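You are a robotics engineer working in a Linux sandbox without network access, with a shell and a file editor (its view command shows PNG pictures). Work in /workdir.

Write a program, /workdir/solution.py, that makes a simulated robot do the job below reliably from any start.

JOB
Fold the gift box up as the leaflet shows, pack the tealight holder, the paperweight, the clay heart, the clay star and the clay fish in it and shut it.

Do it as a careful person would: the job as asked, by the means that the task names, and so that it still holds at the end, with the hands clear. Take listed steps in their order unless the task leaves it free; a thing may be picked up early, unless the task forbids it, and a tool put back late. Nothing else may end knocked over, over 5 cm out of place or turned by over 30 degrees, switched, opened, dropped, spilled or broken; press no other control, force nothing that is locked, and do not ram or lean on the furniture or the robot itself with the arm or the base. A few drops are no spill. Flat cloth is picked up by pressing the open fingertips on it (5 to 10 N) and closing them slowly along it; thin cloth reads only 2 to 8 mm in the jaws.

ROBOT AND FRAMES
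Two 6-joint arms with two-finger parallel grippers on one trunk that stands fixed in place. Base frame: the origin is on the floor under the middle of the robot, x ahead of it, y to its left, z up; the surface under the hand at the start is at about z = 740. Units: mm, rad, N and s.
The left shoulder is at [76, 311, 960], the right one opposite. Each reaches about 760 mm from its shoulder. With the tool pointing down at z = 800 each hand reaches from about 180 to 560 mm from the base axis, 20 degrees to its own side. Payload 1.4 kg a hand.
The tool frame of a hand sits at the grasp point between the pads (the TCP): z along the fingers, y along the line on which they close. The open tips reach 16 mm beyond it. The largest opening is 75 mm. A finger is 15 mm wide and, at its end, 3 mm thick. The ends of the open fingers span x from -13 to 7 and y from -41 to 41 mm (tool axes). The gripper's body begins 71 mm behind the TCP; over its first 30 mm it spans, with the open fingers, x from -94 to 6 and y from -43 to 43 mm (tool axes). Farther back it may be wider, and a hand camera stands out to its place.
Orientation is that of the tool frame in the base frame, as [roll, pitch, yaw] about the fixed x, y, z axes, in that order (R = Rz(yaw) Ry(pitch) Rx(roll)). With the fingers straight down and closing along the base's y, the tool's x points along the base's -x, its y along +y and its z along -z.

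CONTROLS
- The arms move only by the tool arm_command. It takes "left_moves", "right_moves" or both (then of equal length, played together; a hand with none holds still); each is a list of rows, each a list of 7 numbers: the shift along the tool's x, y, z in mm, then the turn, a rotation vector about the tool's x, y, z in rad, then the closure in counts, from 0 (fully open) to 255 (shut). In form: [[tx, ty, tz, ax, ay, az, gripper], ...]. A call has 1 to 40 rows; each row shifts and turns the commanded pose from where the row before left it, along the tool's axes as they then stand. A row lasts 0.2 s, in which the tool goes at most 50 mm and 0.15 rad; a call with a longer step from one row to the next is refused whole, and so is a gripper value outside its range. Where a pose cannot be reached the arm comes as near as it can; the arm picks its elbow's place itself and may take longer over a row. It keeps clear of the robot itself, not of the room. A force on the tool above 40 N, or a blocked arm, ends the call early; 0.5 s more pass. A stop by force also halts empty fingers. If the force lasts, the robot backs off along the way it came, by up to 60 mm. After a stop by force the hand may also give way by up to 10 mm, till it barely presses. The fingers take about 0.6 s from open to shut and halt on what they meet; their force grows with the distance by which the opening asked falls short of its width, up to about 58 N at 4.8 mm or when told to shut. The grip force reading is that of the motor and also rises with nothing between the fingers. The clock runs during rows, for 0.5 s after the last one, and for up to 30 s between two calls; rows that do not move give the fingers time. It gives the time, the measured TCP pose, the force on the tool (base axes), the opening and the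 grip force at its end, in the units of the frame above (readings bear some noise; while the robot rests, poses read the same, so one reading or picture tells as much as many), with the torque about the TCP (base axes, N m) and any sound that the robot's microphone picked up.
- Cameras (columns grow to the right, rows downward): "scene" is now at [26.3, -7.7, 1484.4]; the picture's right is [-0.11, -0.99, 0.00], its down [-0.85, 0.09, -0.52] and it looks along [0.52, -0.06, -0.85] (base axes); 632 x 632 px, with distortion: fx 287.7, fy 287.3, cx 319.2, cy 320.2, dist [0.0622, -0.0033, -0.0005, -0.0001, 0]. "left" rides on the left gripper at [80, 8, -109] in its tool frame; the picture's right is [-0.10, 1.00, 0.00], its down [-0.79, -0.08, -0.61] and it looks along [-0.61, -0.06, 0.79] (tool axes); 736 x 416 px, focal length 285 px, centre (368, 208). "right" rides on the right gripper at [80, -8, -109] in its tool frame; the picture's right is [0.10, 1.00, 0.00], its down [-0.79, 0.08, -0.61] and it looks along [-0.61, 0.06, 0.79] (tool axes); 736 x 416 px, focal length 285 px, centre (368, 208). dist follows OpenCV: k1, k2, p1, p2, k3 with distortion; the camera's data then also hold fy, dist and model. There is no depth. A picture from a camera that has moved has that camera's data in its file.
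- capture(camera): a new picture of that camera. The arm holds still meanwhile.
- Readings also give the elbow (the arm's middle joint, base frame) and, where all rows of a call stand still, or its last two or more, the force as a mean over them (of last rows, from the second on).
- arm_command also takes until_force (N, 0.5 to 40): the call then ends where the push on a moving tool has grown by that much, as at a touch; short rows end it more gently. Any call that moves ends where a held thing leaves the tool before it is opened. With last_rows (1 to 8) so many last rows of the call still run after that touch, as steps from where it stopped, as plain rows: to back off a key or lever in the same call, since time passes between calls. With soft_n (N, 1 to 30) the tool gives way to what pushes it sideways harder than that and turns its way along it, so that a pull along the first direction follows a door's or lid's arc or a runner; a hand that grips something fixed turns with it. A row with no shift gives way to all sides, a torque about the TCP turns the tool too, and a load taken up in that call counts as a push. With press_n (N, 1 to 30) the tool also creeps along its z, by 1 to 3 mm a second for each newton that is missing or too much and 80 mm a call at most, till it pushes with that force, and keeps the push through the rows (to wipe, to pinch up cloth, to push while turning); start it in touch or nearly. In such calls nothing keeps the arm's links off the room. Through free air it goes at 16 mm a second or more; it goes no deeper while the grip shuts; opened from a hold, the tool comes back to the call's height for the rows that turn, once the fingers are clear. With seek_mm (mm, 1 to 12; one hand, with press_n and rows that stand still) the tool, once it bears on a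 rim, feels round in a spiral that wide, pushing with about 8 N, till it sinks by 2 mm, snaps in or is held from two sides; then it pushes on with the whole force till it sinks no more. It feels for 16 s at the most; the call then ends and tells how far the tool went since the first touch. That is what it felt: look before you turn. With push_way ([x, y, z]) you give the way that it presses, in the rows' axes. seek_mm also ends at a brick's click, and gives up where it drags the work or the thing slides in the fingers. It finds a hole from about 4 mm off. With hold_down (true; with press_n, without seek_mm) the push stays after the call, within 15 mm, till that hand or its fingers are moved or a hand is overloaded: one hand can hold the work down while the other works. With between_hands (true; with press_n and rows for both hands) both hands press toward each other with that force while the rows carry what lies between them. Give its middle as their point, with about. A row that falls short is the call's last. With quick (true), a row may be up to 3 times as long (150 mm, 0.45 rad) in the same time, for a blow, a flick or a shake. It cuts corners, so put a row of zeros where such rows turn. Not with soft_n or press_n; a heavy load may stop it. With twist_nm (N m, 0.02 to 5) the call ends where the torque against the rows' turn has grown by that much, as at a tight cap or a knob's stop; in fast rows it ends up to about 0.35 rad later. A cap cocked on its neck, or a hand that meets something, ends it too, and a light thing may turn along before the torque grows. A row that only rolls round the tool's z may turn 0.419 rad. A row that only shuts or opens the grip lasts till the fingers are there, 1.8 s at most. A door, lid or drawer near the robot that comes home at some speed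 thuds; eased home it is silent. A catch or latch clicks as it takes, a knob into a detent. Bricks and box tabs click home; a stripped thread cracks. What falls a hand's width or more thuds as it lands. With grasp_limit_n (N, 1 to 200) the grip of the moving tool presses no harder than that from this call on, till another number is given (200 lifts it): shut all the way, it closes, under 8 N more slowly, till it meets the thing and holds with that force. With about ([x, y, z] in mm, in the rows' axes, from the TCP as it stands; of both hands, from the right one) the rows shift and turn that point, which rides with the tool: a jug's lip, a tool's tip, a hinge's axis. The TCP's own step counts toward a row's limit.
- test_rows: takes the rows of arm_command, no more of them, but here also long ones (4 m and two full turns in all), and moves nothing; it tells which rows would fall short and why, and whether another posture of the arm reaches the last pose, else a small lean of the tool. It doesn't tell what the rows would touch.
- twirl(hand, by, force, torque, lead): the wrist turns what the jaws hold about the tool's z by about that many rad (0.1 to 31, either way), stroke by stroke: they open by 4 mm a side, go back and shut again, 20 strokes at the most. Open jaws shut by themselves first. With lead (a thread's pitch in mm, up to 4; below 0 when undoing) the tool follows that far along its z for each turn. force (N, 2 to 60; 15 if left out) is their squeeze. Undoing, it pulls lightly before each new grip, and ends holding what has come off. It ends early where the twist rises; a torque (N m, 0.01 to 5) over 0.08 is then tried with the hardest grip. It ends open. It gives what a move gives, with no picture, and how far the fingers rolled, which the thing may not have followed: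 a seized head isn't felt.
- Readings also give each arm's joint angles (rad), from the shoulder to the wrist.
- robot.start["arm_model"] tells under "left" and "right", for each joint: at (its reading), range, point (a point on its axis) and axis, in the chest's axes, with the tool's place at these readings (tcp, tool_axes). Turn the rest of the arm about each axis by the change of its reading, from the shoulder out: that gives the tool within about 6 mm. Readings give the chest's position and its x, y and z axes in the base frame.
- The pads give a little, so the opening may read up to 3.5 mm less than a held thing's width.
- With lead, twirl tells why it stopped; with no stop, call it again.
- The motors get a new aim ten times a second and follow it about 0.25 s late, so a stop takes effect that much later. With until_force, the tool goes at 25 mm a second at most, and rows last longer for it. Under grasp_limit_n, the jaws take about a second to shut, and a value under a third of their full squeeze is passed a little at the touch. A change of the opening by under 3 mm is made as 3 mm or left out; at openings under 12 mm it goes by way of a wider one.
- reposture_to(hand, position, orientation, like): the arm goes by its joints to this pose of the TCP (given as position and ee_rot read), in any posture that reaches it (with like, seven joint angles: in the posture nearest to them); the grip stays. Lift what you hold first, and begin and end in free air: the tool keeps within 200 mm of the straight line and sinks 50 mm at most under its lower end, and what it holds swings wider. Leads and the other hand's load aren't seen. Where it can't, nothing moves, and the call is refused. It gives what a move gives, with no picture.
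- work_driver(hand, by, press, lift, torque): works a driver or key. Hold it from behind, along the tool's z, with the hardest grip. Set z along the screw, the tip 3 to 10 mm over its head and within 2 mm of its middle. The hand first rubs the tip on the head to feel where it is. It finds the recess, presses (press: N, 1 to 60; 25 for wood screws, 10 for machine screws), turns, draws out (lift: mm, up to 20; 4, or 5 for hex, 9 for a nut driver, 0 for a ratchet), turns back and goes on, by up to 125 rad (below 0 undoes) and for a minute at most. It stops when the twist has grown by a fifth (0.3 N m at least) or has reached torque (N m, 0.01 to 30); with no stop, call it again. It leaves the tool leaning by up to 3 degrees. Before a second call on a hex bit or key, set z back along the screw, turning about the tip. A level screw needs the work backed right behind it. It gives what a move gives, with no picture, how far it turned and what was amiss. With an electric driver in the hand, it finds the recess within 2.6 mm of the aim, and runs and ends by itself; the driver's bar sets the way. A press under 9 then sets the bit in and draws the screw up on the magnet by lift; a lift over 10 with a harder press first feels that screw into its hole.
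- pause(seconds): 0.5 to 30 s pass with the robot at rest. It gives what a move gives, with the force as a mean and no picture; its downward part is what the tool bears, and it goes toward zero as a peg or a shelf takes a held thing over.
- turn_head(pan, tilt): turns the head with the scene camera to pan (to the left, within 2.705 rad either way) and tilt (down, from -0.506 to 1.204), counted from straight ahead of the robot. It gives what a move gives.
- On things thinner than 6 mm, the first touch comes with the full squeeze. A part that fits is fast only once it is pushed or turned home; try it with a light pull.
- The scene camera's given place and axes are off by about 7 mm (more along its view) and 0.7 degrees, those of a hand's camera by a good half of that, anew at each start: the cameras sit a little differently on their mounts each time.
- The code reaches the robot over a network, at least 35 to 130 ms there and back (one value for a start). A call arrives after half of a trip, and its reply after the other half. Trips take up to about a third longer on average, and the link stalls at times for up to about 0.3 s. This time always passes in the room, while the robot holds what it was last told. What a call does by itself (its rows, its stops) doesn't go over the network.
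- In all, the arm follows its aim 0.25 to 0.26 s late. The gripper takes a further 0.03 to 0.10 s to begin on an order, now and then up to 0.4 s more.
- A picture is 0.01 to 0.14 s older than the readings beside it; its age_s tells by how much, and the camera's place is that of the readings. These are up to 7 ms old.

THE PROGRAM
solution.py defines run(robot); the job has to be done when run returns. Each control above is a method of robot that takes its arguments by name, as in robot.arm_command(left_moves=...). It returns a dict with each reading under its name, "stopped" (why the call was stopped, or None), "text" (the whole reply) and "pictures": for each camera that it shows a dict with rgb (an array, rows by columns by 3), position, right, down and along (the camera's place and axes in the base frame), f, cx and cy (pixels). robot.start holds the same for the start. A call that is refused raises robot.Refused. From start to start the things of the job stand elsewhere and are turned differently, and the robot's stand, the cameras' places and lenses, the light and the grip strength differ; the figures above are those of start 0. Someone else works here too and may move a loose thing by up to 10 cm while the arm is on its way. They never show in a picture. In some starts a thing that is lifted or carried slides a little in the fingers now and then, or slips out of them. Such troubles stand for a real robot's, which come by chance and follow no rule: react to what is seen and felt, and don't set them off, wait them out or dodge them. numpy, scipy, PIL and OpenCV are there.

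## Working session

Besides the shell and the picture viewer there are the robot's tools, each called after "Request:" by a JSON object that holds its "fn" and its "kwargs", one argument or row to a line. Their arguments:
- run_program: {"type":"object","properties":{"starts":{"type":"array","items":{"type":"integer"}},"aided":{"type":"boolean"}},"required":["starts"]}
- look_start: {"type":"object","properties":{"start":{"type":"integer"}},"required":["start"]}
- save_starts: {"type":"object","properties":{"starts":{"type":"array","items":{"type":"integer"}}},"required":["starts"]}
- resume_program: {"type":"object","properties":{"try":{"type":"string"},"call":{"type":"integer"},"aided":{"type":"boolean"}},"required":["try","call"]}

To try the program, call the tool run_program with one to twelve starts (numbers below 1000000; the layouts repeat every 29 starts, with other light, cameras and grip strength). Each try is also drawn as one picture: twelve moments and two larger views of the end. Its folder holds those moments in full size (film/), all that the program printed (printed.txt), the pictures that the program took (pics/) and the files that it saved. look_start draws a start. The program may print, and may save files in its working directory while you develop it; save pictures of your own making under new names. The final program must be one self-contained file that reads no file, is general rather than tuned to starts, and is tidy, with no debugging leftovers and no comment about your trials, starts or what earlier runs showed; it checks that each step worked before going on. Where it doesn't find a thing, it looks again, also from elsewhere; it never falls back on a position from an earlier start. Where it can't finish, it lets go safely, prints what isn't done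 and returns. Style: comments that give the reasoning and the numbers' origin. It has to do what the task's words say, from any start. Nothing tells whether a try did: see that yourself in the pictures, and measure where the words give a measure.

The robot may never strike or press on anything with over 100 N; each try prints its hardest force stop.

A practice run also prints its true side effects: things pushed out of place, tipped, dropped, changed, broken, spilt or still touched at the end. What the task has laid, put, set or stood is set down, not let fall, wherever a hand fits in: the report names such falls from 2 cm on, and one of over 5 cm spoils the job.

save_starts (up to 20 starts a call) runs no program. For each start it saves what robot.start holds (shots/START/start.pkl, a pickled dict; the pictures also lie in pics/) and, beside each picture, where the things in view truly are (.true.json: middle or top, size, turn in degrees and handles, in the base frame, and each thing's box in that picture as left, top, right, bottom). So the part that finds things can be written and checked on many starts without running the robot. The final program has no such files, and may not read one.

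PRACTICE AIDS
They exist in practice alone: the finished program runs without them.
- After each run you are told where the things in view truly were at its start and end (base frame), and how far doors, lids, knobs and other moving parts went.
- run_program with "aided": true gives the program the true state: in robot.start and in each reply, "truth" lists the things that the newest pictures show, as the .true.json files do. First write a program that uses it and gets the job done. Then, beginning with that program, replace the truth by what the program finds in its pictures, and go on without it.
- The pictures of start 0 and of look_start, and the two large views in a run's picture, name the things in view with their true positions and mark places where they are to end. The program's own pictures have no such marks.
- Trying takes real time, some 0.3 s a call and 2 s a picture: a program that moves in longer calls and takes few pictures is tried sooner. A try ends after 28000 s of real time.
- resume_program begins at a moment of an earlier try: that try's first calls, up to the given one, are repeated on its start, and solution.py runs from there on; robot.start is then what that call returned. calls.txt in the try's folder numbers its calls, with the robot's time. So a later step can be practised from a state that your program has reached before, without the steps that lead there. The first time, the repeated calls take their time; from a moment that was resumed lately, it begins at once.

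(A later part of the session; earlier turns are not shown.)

```bash
cd /workdir; cat src/5fold.py
```

```text
# ------------------------------------------------------------------ the folds

# A crease that has given takes about this moment (N mm) to fold on, and springs back to
# six tenths of the angle at which it was held. So a wall that is to stand goes to 150 degrees.
MOMENT = 190.0
HOLD = 21.0          # N on the card; with the joints' friction, much more would read as an overload
MIDWAY = 10.0        # the y at which both hands reach their ears
FRONT = np.array([0, 1.0, 0])
LID = -LID_END - TOP_Y


def hold_for(name):
    """Where (best first) and with what force the other hand holds the card while a panel is pushed inward:
    in line with that push, lest the box spin, and a little against it."""
    out = PANELS[name].out
    if "wing" in name:
        along = (-250, -265, -280) if name == "near wing" else (-195, -170)
        spots = [(-out[0] * x, y) for y in along for x in (15, 35, 50)]
    elif "side" in name:
        spots = [(-out[0] * x, y) for y in (-25, -55) for x in (25, 45, 65)]
    else:
        spots = [(x, -160 if name == "flap" else -45) for x in (0, -30, 30)]
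    return spots, HOLD * (.28 * out - UP)


def landing(aim):
    """Aims that touch down before they press; a hand that arrives with its full push would strike."""
    return [aim._replace(push=aim.push * newtons / norm(aim.push[:3])) for newtons in (0, 0, .7, 1.5, 3)] + [aim]


class Folder(Packer):
    def press_plan(self, arm, spots, force, beside, poses=(), folds={}):
        """A Plan to press the card down at one of the spots (best first) with the shut fingers,
        in the stance that keeps farthest from the other hand's Aims `beside`;
        also once the box has slid to `poses` or has those `folds`."""
        things, best = np.vstack([self.obstacles(), self.card_balls(folds)]), Plan(-99, -99, arm, None)
        others, commands = (self.swept(self.other(arm), beside, commanded) for commanded in (False, True))
        for (rank, spot), facing, (lean_x, lean_y) in product(enumerate(spots), (180, 150, 210, 120, 240), (
                (0, 10), (0, 25), (0, 35), (-18, 20), (18, 20), (-15, 33), (-30, 10))):
            aim = self.put(stance(facing, lean_x, lean_y * arm.side), np.r_[spot, CARD], force=force)
            joints = arm.solve(aim.pose)[0]
            aim = arm.lasting(aim, joints)
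            aims = [aim] + [self.slid(aim, pose) for pose in poses]
            wound, balls = arm.wound(joints, aim.push), arm.balls(joints, 0)
            # A wrist that is wound up far makes the fingertip wander, and takes from the push.
            dislike = 25 * np.abs(wound - joints)[3:].sum() + 30 * (1 - norm(aim.push[:3]) / norm(force)) + rank
            # The robot keeps its own arms apart by their commands, which lead the hands.
            margin = min(30, apart(balls, others), apart(arm.balls(joints, 0, aim.push), commands) - 8,
                         3 * apart(balls, things), 3 * (balls[:, 2] - balls[:, 3] - TABLE + 10).min(),
                         *(3 * self.table.inside(carry(a.pose, TIP)) - 20 for a in aims))
            if margin - dislike > best.score:
                margin = min(margin, 2 * self.margin(arm, aims))
                best = max(best, Plan(margin, margin - dislike, arm, aim), key=lambda plan: plan.score)
        return best

    def slid(self, aim, pose):
        motion = pose @ inv(self.box)
        return Aim(motion @ aim.pose, aim.opening, (aim.push.reshape(2, 3) @ motion[:3, :3].T).ravel())

    def press(self, arm, aim):
        self.move(arm, landing(aim), 9)

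    def slide(self, goal):
        """Slides the blank to a pose. The fingertips grip the card only a little better than the table does,
        so they turn it only when they press far apart: on its very ends, as long as those lie flat."""
        self.clear_table(goal)
        start, holds = self.box, {}
        for arm, end, flat, folded in ((self.right, "flap", -320, -235), (self.left, "top", 168, 30)):
            y = folded if self.bend_of(end) + self.angles[PANELS[end].parent] > 6 else flat
            margin, _, _, holds[arm] = self.press_plan(arm, [(x, y) for x in (0, -30, 30, 60)],
                                                       -12 * UP, list(holds.values()), [goal])
            if margin < 2:
                raise Trouble(f"the {arm.name} hand has no room to slide the box")
        self.travel_together({arm: raised(aim, 10) for arm, aim in holds.items()})
        self.check_box()
        self.play({arm: self.track(arm, landing(aim), 9) for arm, aim in holds.items()})
        ways = {arm: self.slid(aim, goal).pose[:3, 3] - aim.pose[:3, 3] for arm, aim in holds.items()}
        # The table's friction takes about 5 N of each hand.
        pulls = {arm: way * min(1 / 3, 5 / (norm(way) + 1e-9)) for arm, way in ways.items()}
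        shares = np.linspace(0, 1, int(max(map(norm, ways.values())) / 7) + 3)
        tracks = {arm: [pushing(self.slid(aim, between(start, goal, share)), pulls[arm]) for share in shares]
                  for arm, aim in holds.items()}
        self.play({arm: track + [arm.lasting(track[-1])] for arm, track in tracks.items()})
        holds, self.box = {arm: self.slid(aim, goal) for arm, aim in holds.items()}, goal
        for _ in range(3):
            pulls = {arm: arm.make_up(pulls[arm], aim, 8, np.diag([1, 1, 0])) for arm, aim in holds.items()}
            self.play({arm: self.track(arm, pushing(aim, pulls[arm]), 5) for arm, aim in holds.items()})
        self.play({arm: self.track(arm, Aim(arm.pose, 0, aim.push), 9) for arm, aim in holds.items()})
        for arm in holds:
            self.let_go(arm)

    def choose(self, planner, spots=(), force=-HOLD * UP, folds={}):
        """The planner's best Plan, and the Plan by which the other hand presses on one of the spots meanwhile."""
        plans = [max(planner(), key=lambda plan: plan.score - 100 * (plan.margin < 3))]
        if spots and plans[0].margin >= 3:
            _, _, arm, parts = plans[0]
            plans.append(self.press_plan(self.other(arm), spots, force, sum(parts, []), folds=folds))
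        return min(plan.margin for plan in plans), plans

    def place_for(self, places, *task):
        """The first of the places (x, y) at which a task has 11 mm to spare, or else the best; and its margin."""
        here, options = self.box, [(-99, 0, self.box)]
        for x, y in places:
            self.box = on_table(x, y, 0)
            if self.table.inside([x, y]) > 45 \
                    and self.table.off_leaflet(as_balls(carry(self.box, rims(self.angles)), 0)) > 3:
                options.append((self.choose(*task)[0], -len(options), self.box))
                if options[-1][0] >= 11:
                    break
        self.box = here
        return max(options)[::-2]

    def centre(self):
        """Slides the blank square and midway between the arms. It lies as near as its near side allows,
        because its far side is at the end of their reach."""
        goal = self.place_for([(x, MIDWAY) for x in range(367, 500, 5)], lambda: self.pinch_plans("near side"))[0]
        for _ in range(3):
            if np.abs(carry(inv(goal) @ self.box, OUTLINE) - OUTLINE).max() < 10:
                return
            self.attempt(lambda: self.slide(goal))

    def begin(self, *task):
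        """Brings the working hand to the start of a task, and has the other hand hold the card down.
        Where the hands have little room, the box is first slid to a better place."""
        for slides in range(4):
            self.clear_table()
            margin, (plan, *holds) = self.choose(*task)
            log("  plan", plan.arm.name, round(plan.margin, 1), round(plan.score, 1), plan.parts[0][0].pose[:3, 2], *[(round(h.margin), h.parts and carry(inv(self.box) @ h.parts.pose, TIP)) for h in holds])  # DEV
            if margin >= (7 if slides < 2 else 3) or slides == 3:
                break
            goal, better = self.place_for([(self.box[0, 3] + way * dx, MIDWAY + dy) for dy in (0, -35, 35)
                                           for dx in (0, 12, 24, 36, 50, 65, 80) for way in (-1, 1)][1:], *task)
            if better < max(3, margin + 3):
                break
            self.attempt(lambda: self.slide(goal))
        if margin < 3:
            raise Trouble("the hands have no room for the next fold")
        self.travel_together({plan.arm: plan.parts[0][0], **{hold.arm: raised(hold.parts, 10) for hold in holds}})
        self.check_box()
        for hold in holds:
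            self.press(hold.arm, hold.parts)
            note(self, "hold", hold.arm, hold.parts, hold.arm.force)  # DEV
        return plan.arm, self.other(plan.arm), plan.parts

    # A flat panel offers nothing to get under. One fingertip slides along the table up to its edge, the other
    # comes down inside its crease, and the hand nips and tips over that one. This leaves the edge some mm up.

    def pinch_plans(self, name, bias=0):
        """The hand first tips toward the nipping finger, by more than the 3 degrees that the card's thickness makes.
        `bias` adds to the tilts, for a hand that is truly a little askew."""
        hinge, out = PANELS[name].hinge * [1, 1, 0], PANELS[name].out
        spindle, inset, dip = np.cross(out, UP), 11, -7
        # The wall top and the inner wall are pinched together; they share the bend, so they tip farther.
        length, top = (INNER_EDGE - TOP_Y, 30) if name == "top" else (length_of(name), 20)
        # The jaws close only so far that a standing finger that slides stays at the crease.
        nip, shut = length + inset, length - 1
        if "side" in name:
            arm = self.left
            stances = [(along, stance(90, 0, lean), (abs(lean - 10) + along / 4) / 4)
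                       for lean, along in ((10, 20), (0, 45), (10, 45), (20, 65), (30, 65), (-15, 45), (-25, 45))]
        elif name == "near wing":
            arm, stances = self.left, [(along, stance(90, 0, lean), (lean - 20 + along / 3) / 4)
                                       for lean in (20, 26, 32) for along in (0, 25)]
        elif name == "far wing":
            arm, stances = self.right, [(0, stance(270, 0, lean), abs(lean + 10) / 4) for lean in (-10, 0, -20, 15)]
        else:
            arm = self.left if name == "top" else self.right
            stances = [(-20 * (name == "top"), stance(180, lean), abs(lean) / 4) for lean in (0, -12, 12)]
        for along, axes, dislike in stances:
            anchor = hinge + along * np.abs(spindle) - inset * out + CARD * UP

            def aim(tilt, press, push, opening=nip, off=0):
                """The arm pushes inward, as the standing finger alone would not hold against the nip."""
                tipped = turn(np.radians(tilt + bias) * spindle) @ axes
                if tilt < -3:
                    return self.put(tipped, anchor + (nip + off) * out - CARD * UP, nip, out, -press * UP - push * out)
                return self.put(tipped, anchor, nip, -out, -press * UP - push * out)._replace(opening=opening)

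            meet = [aim(dip, press, push, off=9) for press, push in ((0, 0), (2, 0))] \
                + [aim(dip, press, push) for press, push in ((2, 3), (2, 8), (9, 3))]
            stand = [aim(dip, 8, 5.5), aim(dip, 7, 8), aim(-2.9, 7, 9),
                     aim(-2, 10, 9.5), aim(-1.5, 13, 10), aim(-1, 16, 10)]
            tip = [aim(tilt, 16, 10, shut) for tilt in [-1, -.5, 0, 1, *np.linspace(2.5, top, 11)] + [top] * 13]
            leave = [aim(top, 15, 6, OPEN), aim(top, 13, 2, OPEN), aim(top, 10, 0, OPEN),
                     aim(.7 * top, 6, 0, OPEN), aim(top / 2, 3, 0, OPEN)]
            plan = self.rate(arm, [[raised(meet[0], 14)] + meet, stand + tip, leave], dislike)
            # The standing finger needs the table under it.
            yield plan._replace(margin=min(plan.margin, self.table.inside(carry(self.box, anchor)) - 5))

    def pinch(self, name, bias):
        arm, holder, (meet, nip, leave) = self.begin(lambda: self.pinch_plans(name, bias), *hold_for(name))
        self.move(arm, meet[1:], 5)
        note(self, "met", arm, meet[-1], tilt=True)  # DEV
        # The crease sets while it is held. A call may end on this push only where the arm is stiff enough.
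        if np.allclose(arm.lasting(nip[-1]).push, nip[-1].push):
            self.play({arm: nip[:-9]}, grasp_limit_n=9)
            self.wait(6 if name == "top" else 3)
            note(self, "waited", arm, nip[-1], tilt=True)  # DEV
            nip = []
        self.play({arm: nip + leave}, grasp_limit_n=9)
        self.let_go(arm)
        self.let_go(holder)

    def arc_plans(self, name, angle):
        """A finger's flat inner face gets under the raised edge and folds the panel over.
        The finger must not overhang the panel, or it would press the edge down."""
        panel, length = PANELS[name], length_of(name)
        # A low edge over the table's rim reads too high, and a finger that starts low finds a higher one as well.
        out, rest = panel.out, self.angles[name] if self.angles[name] > 45 else np.clip(self.angles[name], 8, 13)
        # A side takes more at the end, where its ears meet the walls.
        forces = [6, 5, 4.3, 4.3, 6, 7] if "side" in name else [5.5, 4.5, 3.8, 3.9, 4, 4]
        if "side" in name:
            arm, hinge = self.left, panel.hinge + [0, 20, 0]
            stances = [(stance(90, outward * out[0], lean), abs(outward - 4) / 3 + abs(lean - 22) / 3)
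                       for outward in (4, 0, 10) for lean in (22, 12, 30)]
        elif "wing" in name:
            arm, hinge = self.left if name == "near wing" else self.right, panel.hinge + [0, 15, 0]
            stances = [(stance(180 - 90 * arm.side, outward * out[0], lean * arm.side),
                        (15 - outward) / 4 + abs(lean - 26) / 3)
                       for outward in (15, 9, 4) for lean in (29, 22, 12)]
        else:
            arm, hinge = self.right, panel.hinge
            stances = [(stance(180, lean_x, -5), abs(lean_x) / 3) for lean_x in (0, -15, 12)]
        for axes, dislike in stances:
            def aim(x, z, opening, push=(0, 0, 0)):
                return self.put(axes, hinge + x * out + z * UP, opening, out, push)

            lift, fold, radius = [aim(length + 7, 25, OPEN), aim(length + 7, 0, OPEN)], [], length - 13
            bite = min(length * np.sin(np.radians(rest)), 11)
            lift.append(aim(length * np.cos(np.radians(rest)), 0, OPEN, -3 * out))
            for a in np.radians(np.arange(rest, 42, 5)):
                lift.append(aim(length * np.cos(a), length * np.sin(a) - bite, OPEN, -7 * out))
            for a in np.arange(angle, max(44, rest), -3)[::-1]:
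                c, s = np.cos(np.radians(a)), np.sin(np.radians(a))
                force = np.interp(a, [50, 75, 90, 130, 140, 150], forces) * np.clip((a - rest) / 35, .2, 1)
                opening = np.interp(a, [40, 80], [OPEN, 34])
                if a < 90:
                    fold.append(aim(length * c + s, length * s - 14, opening, force * (.5 * c * UP - out)))
< truncated lines 241-245 >
...ike)

    def follow(self, arm, holder, aims, out):
        """Pushes a panel through close-set Aims. The aim keeps a little ahead of where the fingertip has got to,
        and the push grows or eases by how it keeps up. An aim far ahead would draw it down toward the crease."""
        def tip(pose, opening):
            return carry(pose, tip_of(pose[:3, :3], out, opening))

        across, held = np.outer(out, out) + np.outer(UP, UP), carry(holder.pose, TIP)
        tips, at, gain, aside, stuck = np.array([tip(aim.pose, aim.opening) for aim in aims]), 0, 1.0, np.zeros(3), 0
        while at < len(aims) - 2 and stuck < 6:
            ahead = min(at + 4, len(aims) - 1)
            # The holding finger tells how far the box has slid.
            slid = (carry(holder.pose, TIP) - held) @ out * out
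            aim = Aim(frame(origin=slid) @ aims[ahead].pose, aims[ahead].opening, gain * aims[at + 1].push)
            self.move(arm, pushing(aim, aside), 8)
            misses = (tips + slid - tip(arm.pose, arm.gap)) @ across
            now = norm(misses, axis=1).argmin()
            log(f"    follow {len(aims) - 1 - now} gain {gain:.2f} miss {misses[now] @ self.box[:3, :3]} slid {slid @ out:.1f}", changes(self))  # DEV
            gain = np.clip(gain + .05 * (ahead - now - 1), .6, 1.5)
            aside = np.clip(aside + .12 * misses[now], -2.5, 2.5)
            at, stuck = max(at, now), 0 if now > at else stuck + 1

    def arc(self, name, angle, dwell):
        arm, holder, (lift, fold, leave) = self.begin(lambda: self.arc_plans(name, angle), *hold_for(name))
        self.move(arm, lift[1:], 10)
        self.follow(arm, holder, fold, self.box[:3, :3] @ PANELS[name].out)
        self.wait(dwell)
        note(self, "dwelt", arm, fold[-1])  # DEV
        self.move(arm, leave, 14)
        self.let_go(holder)

    def bend_of(self, name):
        return self.angles[name] + self.angles["inner"] * (name == "top")

    def lift_edge(self, name):
        """Pinches a panel until its edge is up. A flat one reads up to 3 degrees, and a finger needs 6;
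        more under the wall top and the near wing, where it has to lean."""
        guesses = [dict.fromkeys(("top", "inner") if name == "top" else (name,), angle)
                   for angle in (0, 4, 8, 16, 26, 40)]
        if self.bend_of(name) > 17:
            return
        for attempt, bias in enumerate((0, -1.5, 1.5, -3, 0, -1.5, 1.5)):
            self.attempt(lambda: self.pinch(name, bias), guesses)
            if self.bend_of(name) > {"top": 8, "near wing": max(12 - attempt, 8)}.get(name, 6):
                return
        raise Trouble(f"the edge of the {name} does not come up")

    def achieve(self, goal, done, action, guesses, edge=None):
        """Repeats an action until the picture shows its goal."""
        for attempt in range(5):
            if edge:
                self.lift_edge(edge)
            self.attempt(lambda: action(attempt), guesses)
            if done(attempt):
                return
        raise Trouble(f"could not {goal}")

    def fold_up(self, name, angle, enough):
        """Folds a side, a wing or the flap. A crease sets further the longer it is held."""
        self.achieve(f"fold the {name} up", lambda attempt: self.angles[name] > enough - 2 * attempt,
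                     lambda attempt: self.arc(name, angle, (14 if "side" in name else 5) + 4 * attempt),
                     [{name: a} for a in range(0, 111, 5)], name)

    def ear_plans(self, arm, ear, angle):
        """The jaws take an ear flat and the hand rolls about its crease."""
        panel, rest, start = PANELS[ear], self.angles[PANELS[ear].parent], self.angles[ear]
        upright = panel_pose(ear, {ear: 0, panel.parent: 90})[:3, :3]
        for facing, lean in ((0, 22), (0, 10), (180, 0), (180, -15)):
            grip = stance(90 * panel.out[1] + facing, 0, lean * panel.out[1])

            def aim(a, opening, side=85, twist=None):
                turned = panel_pose(ear, {ear: a if twist is None else twist, panel.parent: 85})
                axes = turned[:3, :3] @ upright.T @ grip
                tip = carry(panel_pose(ear, {ear: a, panel.parent: side}),
                            panel.hinge + 38 * panel.out + 2 * PANELS[panel.parent].out)
                return Aim(self.box @ frame(axes, tip - axes @ TIP), opening)

            # Coming in already turned ahead saves the wrist some of its roll.
            for ahead in (0, 15, 30):
                astride = aim(start, 50, rest, start + ahead)
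                take = [raised(astride, 45), astride,
                        aim(start, 25, (rest + 85) / 2, start + ahead), aim(start + ahead, 0)]
                roll = [aim(a, 0) for a in np.linspace(start + ahead, angle, 13)]
                leave = [aim(a, 0) for a in np.linspace(angle, 90, 4)] \
                    + [aim(88, 30), aim(88, 30, rest), raised(aim(88, 30, rest), 45)]
                yield self.rate(arm, [take, roll, leave], .15 * ahead)

    def fold_ear(self, ear):
        """An ear that stays out would stand edge-on against its wall as that rises."""
        front = "front" in ear

        def action(attempt):
            arm, holder, (take, roll, leave) = self.begin(
                lambda: self.ear_plans(self.left if front else self.right, ear, 148 + 4 * attempt if front else 162),
                [(0, -200), (0, -160)] if front else [(0, 112), (0, 70)])
            self.move(arm, take[1:] + take[-1:] * 4, 12, grasp_limit_n=30)
            self.move(arm, roll, 10)
            self.wait(5 + 3 * attempt)
            note(self, "dwelt", arm, roll[-1])  # DEV
            self.move(arm, leave, 12)
            self.let_go(holder)

        side = PANELS[ear].parent
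        self.achieve(f"fold the {ear} in",
                     lambda attempt: self.angles[ear] > (68 if front else 76) - 2 * attempt, action,
                     [{ear: a, side: self.angles[side]} for a in range(-15, 111, 5)])

    # The double front wall: its top crease is folded over while the wall still lies flat, the wall is
    # hoisted by the inner wall that then stands, and one hand rolls both in until the tabs click.

    @staticmethod
    def inner_wall(angle, reach):
        return underside("inner", reach, -5, top=angle - min(angle / 2, 8), inner=min(angle / 2, 8))

    def prise_plans(self):
        """Of two creases so close together, one takes all the bend. A push along the card favours the inner one,
        so a slanting finger gets under the edge and lifts it squarely."""
        length, finger = length_of("inner"), about("x", -45)[:, 2]
        for lean_x in (0, -12, 12):
            def aim(place, push=(0, 0, 0)):
                return self.put(stance(180, 0, 45) @ about("y", lean_x), place, 28, FRONT, push)

            foot, lift = np.array([-5, INNER_EDGE, 2]), []
            # A slanting finger that is pressed on the table jams, so it is pressed only under a low edge.
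            down = np.interp(self.bend_of("top"), [9, 14], [-2.5, -.5]) * UP
            under = [aim(foot + 10 * FRONT + 25 * UP), aim(foot + 8 * FRONT), aim(foot + 8 * FRONT, down),
                     aim(foot - 10 * FRONT, down - 2 * FRONT), aim(foot - 12 * FRONT, -2 * FRONT)]
            for angle in (22, 30, 38, 46, 56, 66, 76):
                # The edge rides on the finger's face until the card is as steep as that.
                point, onward, inward = self.inner_wall(angle, length)
                lift.append(aim(point - 16 * (finger if angle < 45 else onward),
                                MOMENT / 45 * min(1, (angle - 10) / 20) * inward))
            leave = [aim(self.inner_wall(angle, length - 16)[0]) for angle in (76, 55, 35)]
            yield self.rate(self.left, [under, lift, leave + [Aim(leave[-1].pose @ frame(origin=[0, 0, -35]), 28)]],
                            abs(lean_x) / 3)

    def prise_top(self):
        arm, holder, (under, lift, leave) = self.begin(self.prise_plans, [(x, 108) for x in (-15, -5, -25)])
        self.move(arm, under[1:], 3)
        note(self, "under", arm, under[-1])  # DEV
        self.steer(arm, lift, 3, self.box[:3, 0])
        self.wait(3)
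        self.move(arm, leave, 14)
        self.let_go(holder)

    def crease_plans(self):
        length, rest = length_of("inner"), self.bend_of("top")
        for lean_x in (0, -15, 12):
            def aim(place, push=(0, 0, 0)):
                return self.put(stance(180, lean_x, 28), place + TIP_THICK * FRONT, force=push)

            fold, finger = [], about("x", -19)[:, 2]      # the finger's face is 9 degrees steeper than the hand
            for angle in np.linspace(min(rest, 50), 155, 9):
                point, onward, inward = self.inner_wall(angle, length)
                # While the card overhangs, a level push leaves the front wall lying.
                way = inward if angle > 90 else unit(inward - FRONT)
                fold.append(aim(point - 15 * (finger if angle < 71 else onward),
                                MOMENT / (length - 15 * (angle > 71)) * np.clip((angle - rest) / 35, 0, 1) * way))
            behind = Aim(frame(origin=12 * self.box[:3, 1]) @ fold[0].pose, 0)
            leave = [aim(self.inner_wall(a, length - 15)[0]) for a in np.linspace(155, 70, 4)] \
                + [aim(self.inner_wall(70, length + 25)[0] + 5 * FRONT)]
            yield self.rate(self.left, [[raised(behind, 30), behind], fold, leave], abs(lean_x) / 3)

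    def crease_top(self):
        arm, holder, (behind, fold, leave) = self.begin(self.crease_plans, *hold_for("top"))
        self.move(arm, behind[1], 12)
        self.steer(arm, fold, 3.5, self.box[:3, 0])
        self.wait(4)
        note(self, "dwelt", arm, fold[-1])  # DEV
        self.move(arm, leave, 14)
        self.let_go(holder)

    def hoist_plans(self):
        for lean_x in (0, -15, 12):
            def aim(front, slope, opening, push=0):
                pose = panel_pose("inner", {"front": front, "top": slope - front - 10, "inner": 10})
                axes = about("x", slope - 90) @ stance(180, lean_x)
                tip = carry(pose, [-6, INNER_EDGE - 24, CARD / 2])
                inward = self.box[:3, :3] @ underside("front", 0, front=front)[2]
                return Aim(self.box @ frame(axes, tip - axes @ TIP), opening, np.r_[push * inward, 0, 0, 0])

            take = [raised(aim(0, 90, 60), 40), aim(0, 90, 60), aim(0, 90, 30)] + [aim(0, 90, 0)] * 4
            hoist = [aim(a, 90 + .6 * a, 0, 3.5) for a in np.linspace(8, 46, 5)]
            drop = [aim(25, 115, 0), aim(25, 115, 40), aim(25, 115, 40), raised(aim(25, 115, 40), 40)]
            yield self.rate(self.left, [take, hoist, drop], abs(lean_x) / 3)

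    def hoist_front(self):
        arm, holder, (take, hoist, drop) = self.begin(self.hoist_plans, *hold_for("top"))
        self.move(arm, take[1:], 12, grasp_limit_n=30)
        self.move(arm, hoist, 8)
        self.wait(5)
        note(self, "dwelt", arm, hoist[-1])  # DEV
        self.move(arm, drop, 12)
        self.let_go(holder)

    def roll_plans(self):
        def aim(y, z, lean, opening, push=(0, 0, 0), press=0):
            """The outer fingertip at (y, z) pushes the wall; the inner one presses the inner wall down."""
            axes = stance(180, 0, lean)
            aim = self.put(axes, np.array([-6, y, z]), opening, FRONT, push)
            return aim._replace(push=aim.push + self.put(axes, 0, opening, -FRONT, -press * UP).push)

        rise = []
        for angle in (30, 45, 62, 76, 88):
            # The wall's edge first rides on the finger's face; from 62 degrees on the fingertip pushes.
            reach = 51 if angle < 62 else 35
            point, _, inward = underside("front", reach, front=angle)
            point = point - (angle < 62) * 16 * about("x", -28)[:, 2]
            rise.append(aim(point[1], point[2], 28, OPEN, np.interp(angle, [30, 55], [60, 170]) / reach * inward))
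        # The jaws close over the inner wall's end, come upright and go down; low down they snap the tabs home.
        roll = [aim(88, z, lean, opening, -push * FRONT, press) for z, lean, opening, push, press in (
            (36, 40, OPEN, 4, 0), (36, 40, 48, 4, 0), (36, 30, 48, 3.5, 1), (36, 21, 48, 2, 4), (36, 11, 44, 1, 5.5),
            (32, 2, 42, 1.5, 5), (25, 0, 38, 1, 7), (16, 0, 33, 1, 7), (6, 0, 33, 1, 6), (6, 0, 33, 2, 2))]
        snap = [aim(88, 7, 0, max(gap, 10), -2 * FRONT)._replace(opening=gap)
                for gap in (28, 24, 20, 16, 12, 8, 0, 0) for _ in range(3)]
        leave = [raised(Aim(snap[-1].pose, opening), height) for opening, height in ((35, 30), (60, 80))]
        if self.angles["front"] > 76:
            yield self.rate(self.left, [[raised(roll[4], 45), roll[4]], [], roll[5:], snap, leave])
        else:
            yield self.rate(self.left, [[aim(165, 70, 28, OPEN), aim(148, 7, 28, OPEN)], rise, roll, snap, leave])

    def roll_front(self):
        arm, holder, (under, rise, roll, snap, leave) = self.begin(self.roll_plans, *hold_for("top"))
        self.move(arm, under[1:], 14)
        self.steer(arm, rise, 2.5, self.box[:3, 0])
        self.steer(arm, roll, 4, self.box[:3, 0], 5)
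        self.clicked = False
        for press in (2, 4, 6):
            self.move(arm, snap, 5, grasp_limit_n=200)
            note(self, "snap", arm, snap[-1])  # DEV
            # A hard grip holds the tabs up over their slots. In a light one they sink in, helped by the pads.
            self.move(arm, [pushing(snap[-1], -press * UP)] * 6, 5, grasp_limit_n=6)
            self.wait(2)
            note(self, "sunk", arm, snap[-1])  # DEV
            self.move(arm, [Aim(snap[-1].pose, 30)] * 8, 12, grasp_limit_n=200)
            note(self, "opened", arm, snap[-1])  # DEV
            if self.clicked:
                break
        self.move(arm, leave, 12)
        self.let_go(holder)

    def fold_front(self):
        def latched():
            """Tabs that stand beside their slots look the same; only their click tells."""
            return self.clicked and self.angles["front"] > 76 and self.bend_of("top") > 135

        loose = [{"front": front, "top": top, "inner": inner}
                 for front in (0, 12, 24, 36, 50, 62) for top in (0, 20, 35, 50, 65, 80, 95)
                 for inner in (10, 45)[:1 + (top > 60)]] + [{"front": 89.5, "top": 88, "inner": 91}]
        for _ in range(10):
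            bent = self.bend_of("top")
            if bent < 28:
                self.lift_edge("top")
            self.attempt(self.prise_top if bent < 28 else self.crease_top if bent < 70
                         else self.hoist_front if self.angles["front"] < 13 else self.roll_front, loose)
            if latched():
                # The tabs square the box up.
                self.angles.update({name: 89.6 for name in PANELS if "side" in name or "front" in name},
                                   top=88, inner=91)
                return
        raise Trouble("the front wall's tabs do not click home")
```

```bash
cd /workdir; sed -n 236,248p src/5fold.py; awk '/^== 13/,/^== 14/' runs/088_start368/out.txt | cut -c1-260
```

```text
                c, s = np.cos(np.radians(a)), np.sin(np.radians(a))
                force = np.interp(a, [50, 75, 90, 130, 140, 150], forces) * np.clip((a - rest) / 35, .2, 1)
                opening = np.interp(a, [40, 80], [OPEN, 34])
                if a < 90:
                    fold.append(aim(length * c + s, length * s - 14, opening, force * (.5 * c * UP - out)))
                else:
                    fold.append(aim(radius * c + s, radius * s - c, opening, force * (c * UP - s * out)))
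            end = length * np.cos(np.radians(.55 * angle)) + 10
            leave = [aim(min(-12, end - 26), length - 8, 34), aim(end, length - 5, 34), aim(end, length + 25, 34)]
            yield self.rate(arm, [lift, fold, leave], dislike)

    def follow(self, arm, holder, aims, out):
        """Pushes a panel through close-set Aims. The aim keeps a little ahead of where the fingertip has got to,
== 13 fold the near wing up (call 358, 990 s, real 1406, near 26)
  plan left 9.2 14.9 [ 0.1 -0.5 -0.8] (30, array([  14.8, -265. ,    2.7]))
    hold r miss [1.  2.5 1.9] x [ 4.6 -0.2 20. ] gap 0.0 43.5  fw=92.5   
    met l miss [-3.4 -7.2  4. ]  gap 54.6 3.2 tilt [-1.5  1.2 -0.2] nw=-1.4 err [-0.1 -0.5] 0.5  
    waited l miss [-3.6 -7.7  1.1]  gap 47.2 10.2 tilt [-1.3  1.2  0.3] nw=31.8   
 look 1038 box [380.7   7.3] -1.6 err [-0.2 -0.4] 0.4 fit 0.000 nw=40(13.2) 
  plan left 23.0 19.0 [ 0.2 -0.5 -0.8] (30, array([  14.8, -250. ,    2.7]))
    hold r miss [2. 3. 2.] x [ 5.4  0.4 20.9] gap 0.0 43.8  nw=13.2   
    follow 37 gain 1.00 miss [ 2.3 -0.  -0.4] slid 0.0 nw=30.5
    follow 36 gain 1.15 miss [ 2. -0. -2.] slid 0.0 nw=35.4
    follow 35 gain 1.25 miss [ 1.2  0.  -3.1] slid 0.0 nw=39.9
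    follow 32 gain 1.35 miss [ 1.3 -0.  -4.4] slid -0.1 nw=50.4
    follow 22 gain 1.35 miss [ 1.   0.  -4.7] slid -0.1 nw=84.5
    follow 16 gain 1.00 miss [-1.1  0.  -5.6] slid 0.0 nw=104.2
    follow 11 gain 0.85 miss [-3.9  0.  -4.4] slid 0.0 nw=123.5
    follow 11 gain 0.75 miss [ 7.  -0.  11.4] slid 0.0 nw=119.7
    follow 10 gain 0.90 miss [ 7.5 -0.  10. ] slid 0.0 
    follow 10 gain 1.00 miss [ 7.5 -0.   9.7] slid 0.0 nw=116.5
    follow 10 gain 1.15 miss [ 7.1 -0.   9.6] slid 0.0 
    follow 10 gain 1.30 miss [ 6.6 -0.   9.8] slid 0.0 nw=119.2
    follow 9 gain 1.45 miss [7.9 0.  9. ] slid 0.0 
    follow 9 gain 1.50 miss [ 7.7 -0.   9.5] slid -0.1 
    follow 9 gain 1.50 miss [ 7.7 -0.   9.2] slid -0.1 
    follow 9 gain 1.50 miss [ 7.7 -0.   9.2] slid -0.1 
    follow 9 gain 1.50 miss [ 7.8 -0.   9.1] slid -0.1 
    follow 9 gain 1.50 miss [ 7.7 -0.   9.2] slid -0.1 
    follow 9 gain 1.50 miss [ 7.7 -0.   9.2] slid -0.1 
    dwelt l miss [15.3 -3.1 -1.3]  gap 35.2 3.7  err [-0.2 -0.4] 0.4  
 look 1093 box [380.7   7.2] -1.7 err [-0.1 -0.4] 0.3 fit 0.000 nw=91(68.2) 
== 14 fold the flap up (call 397, 1093 s, real 1543, near 36)
```

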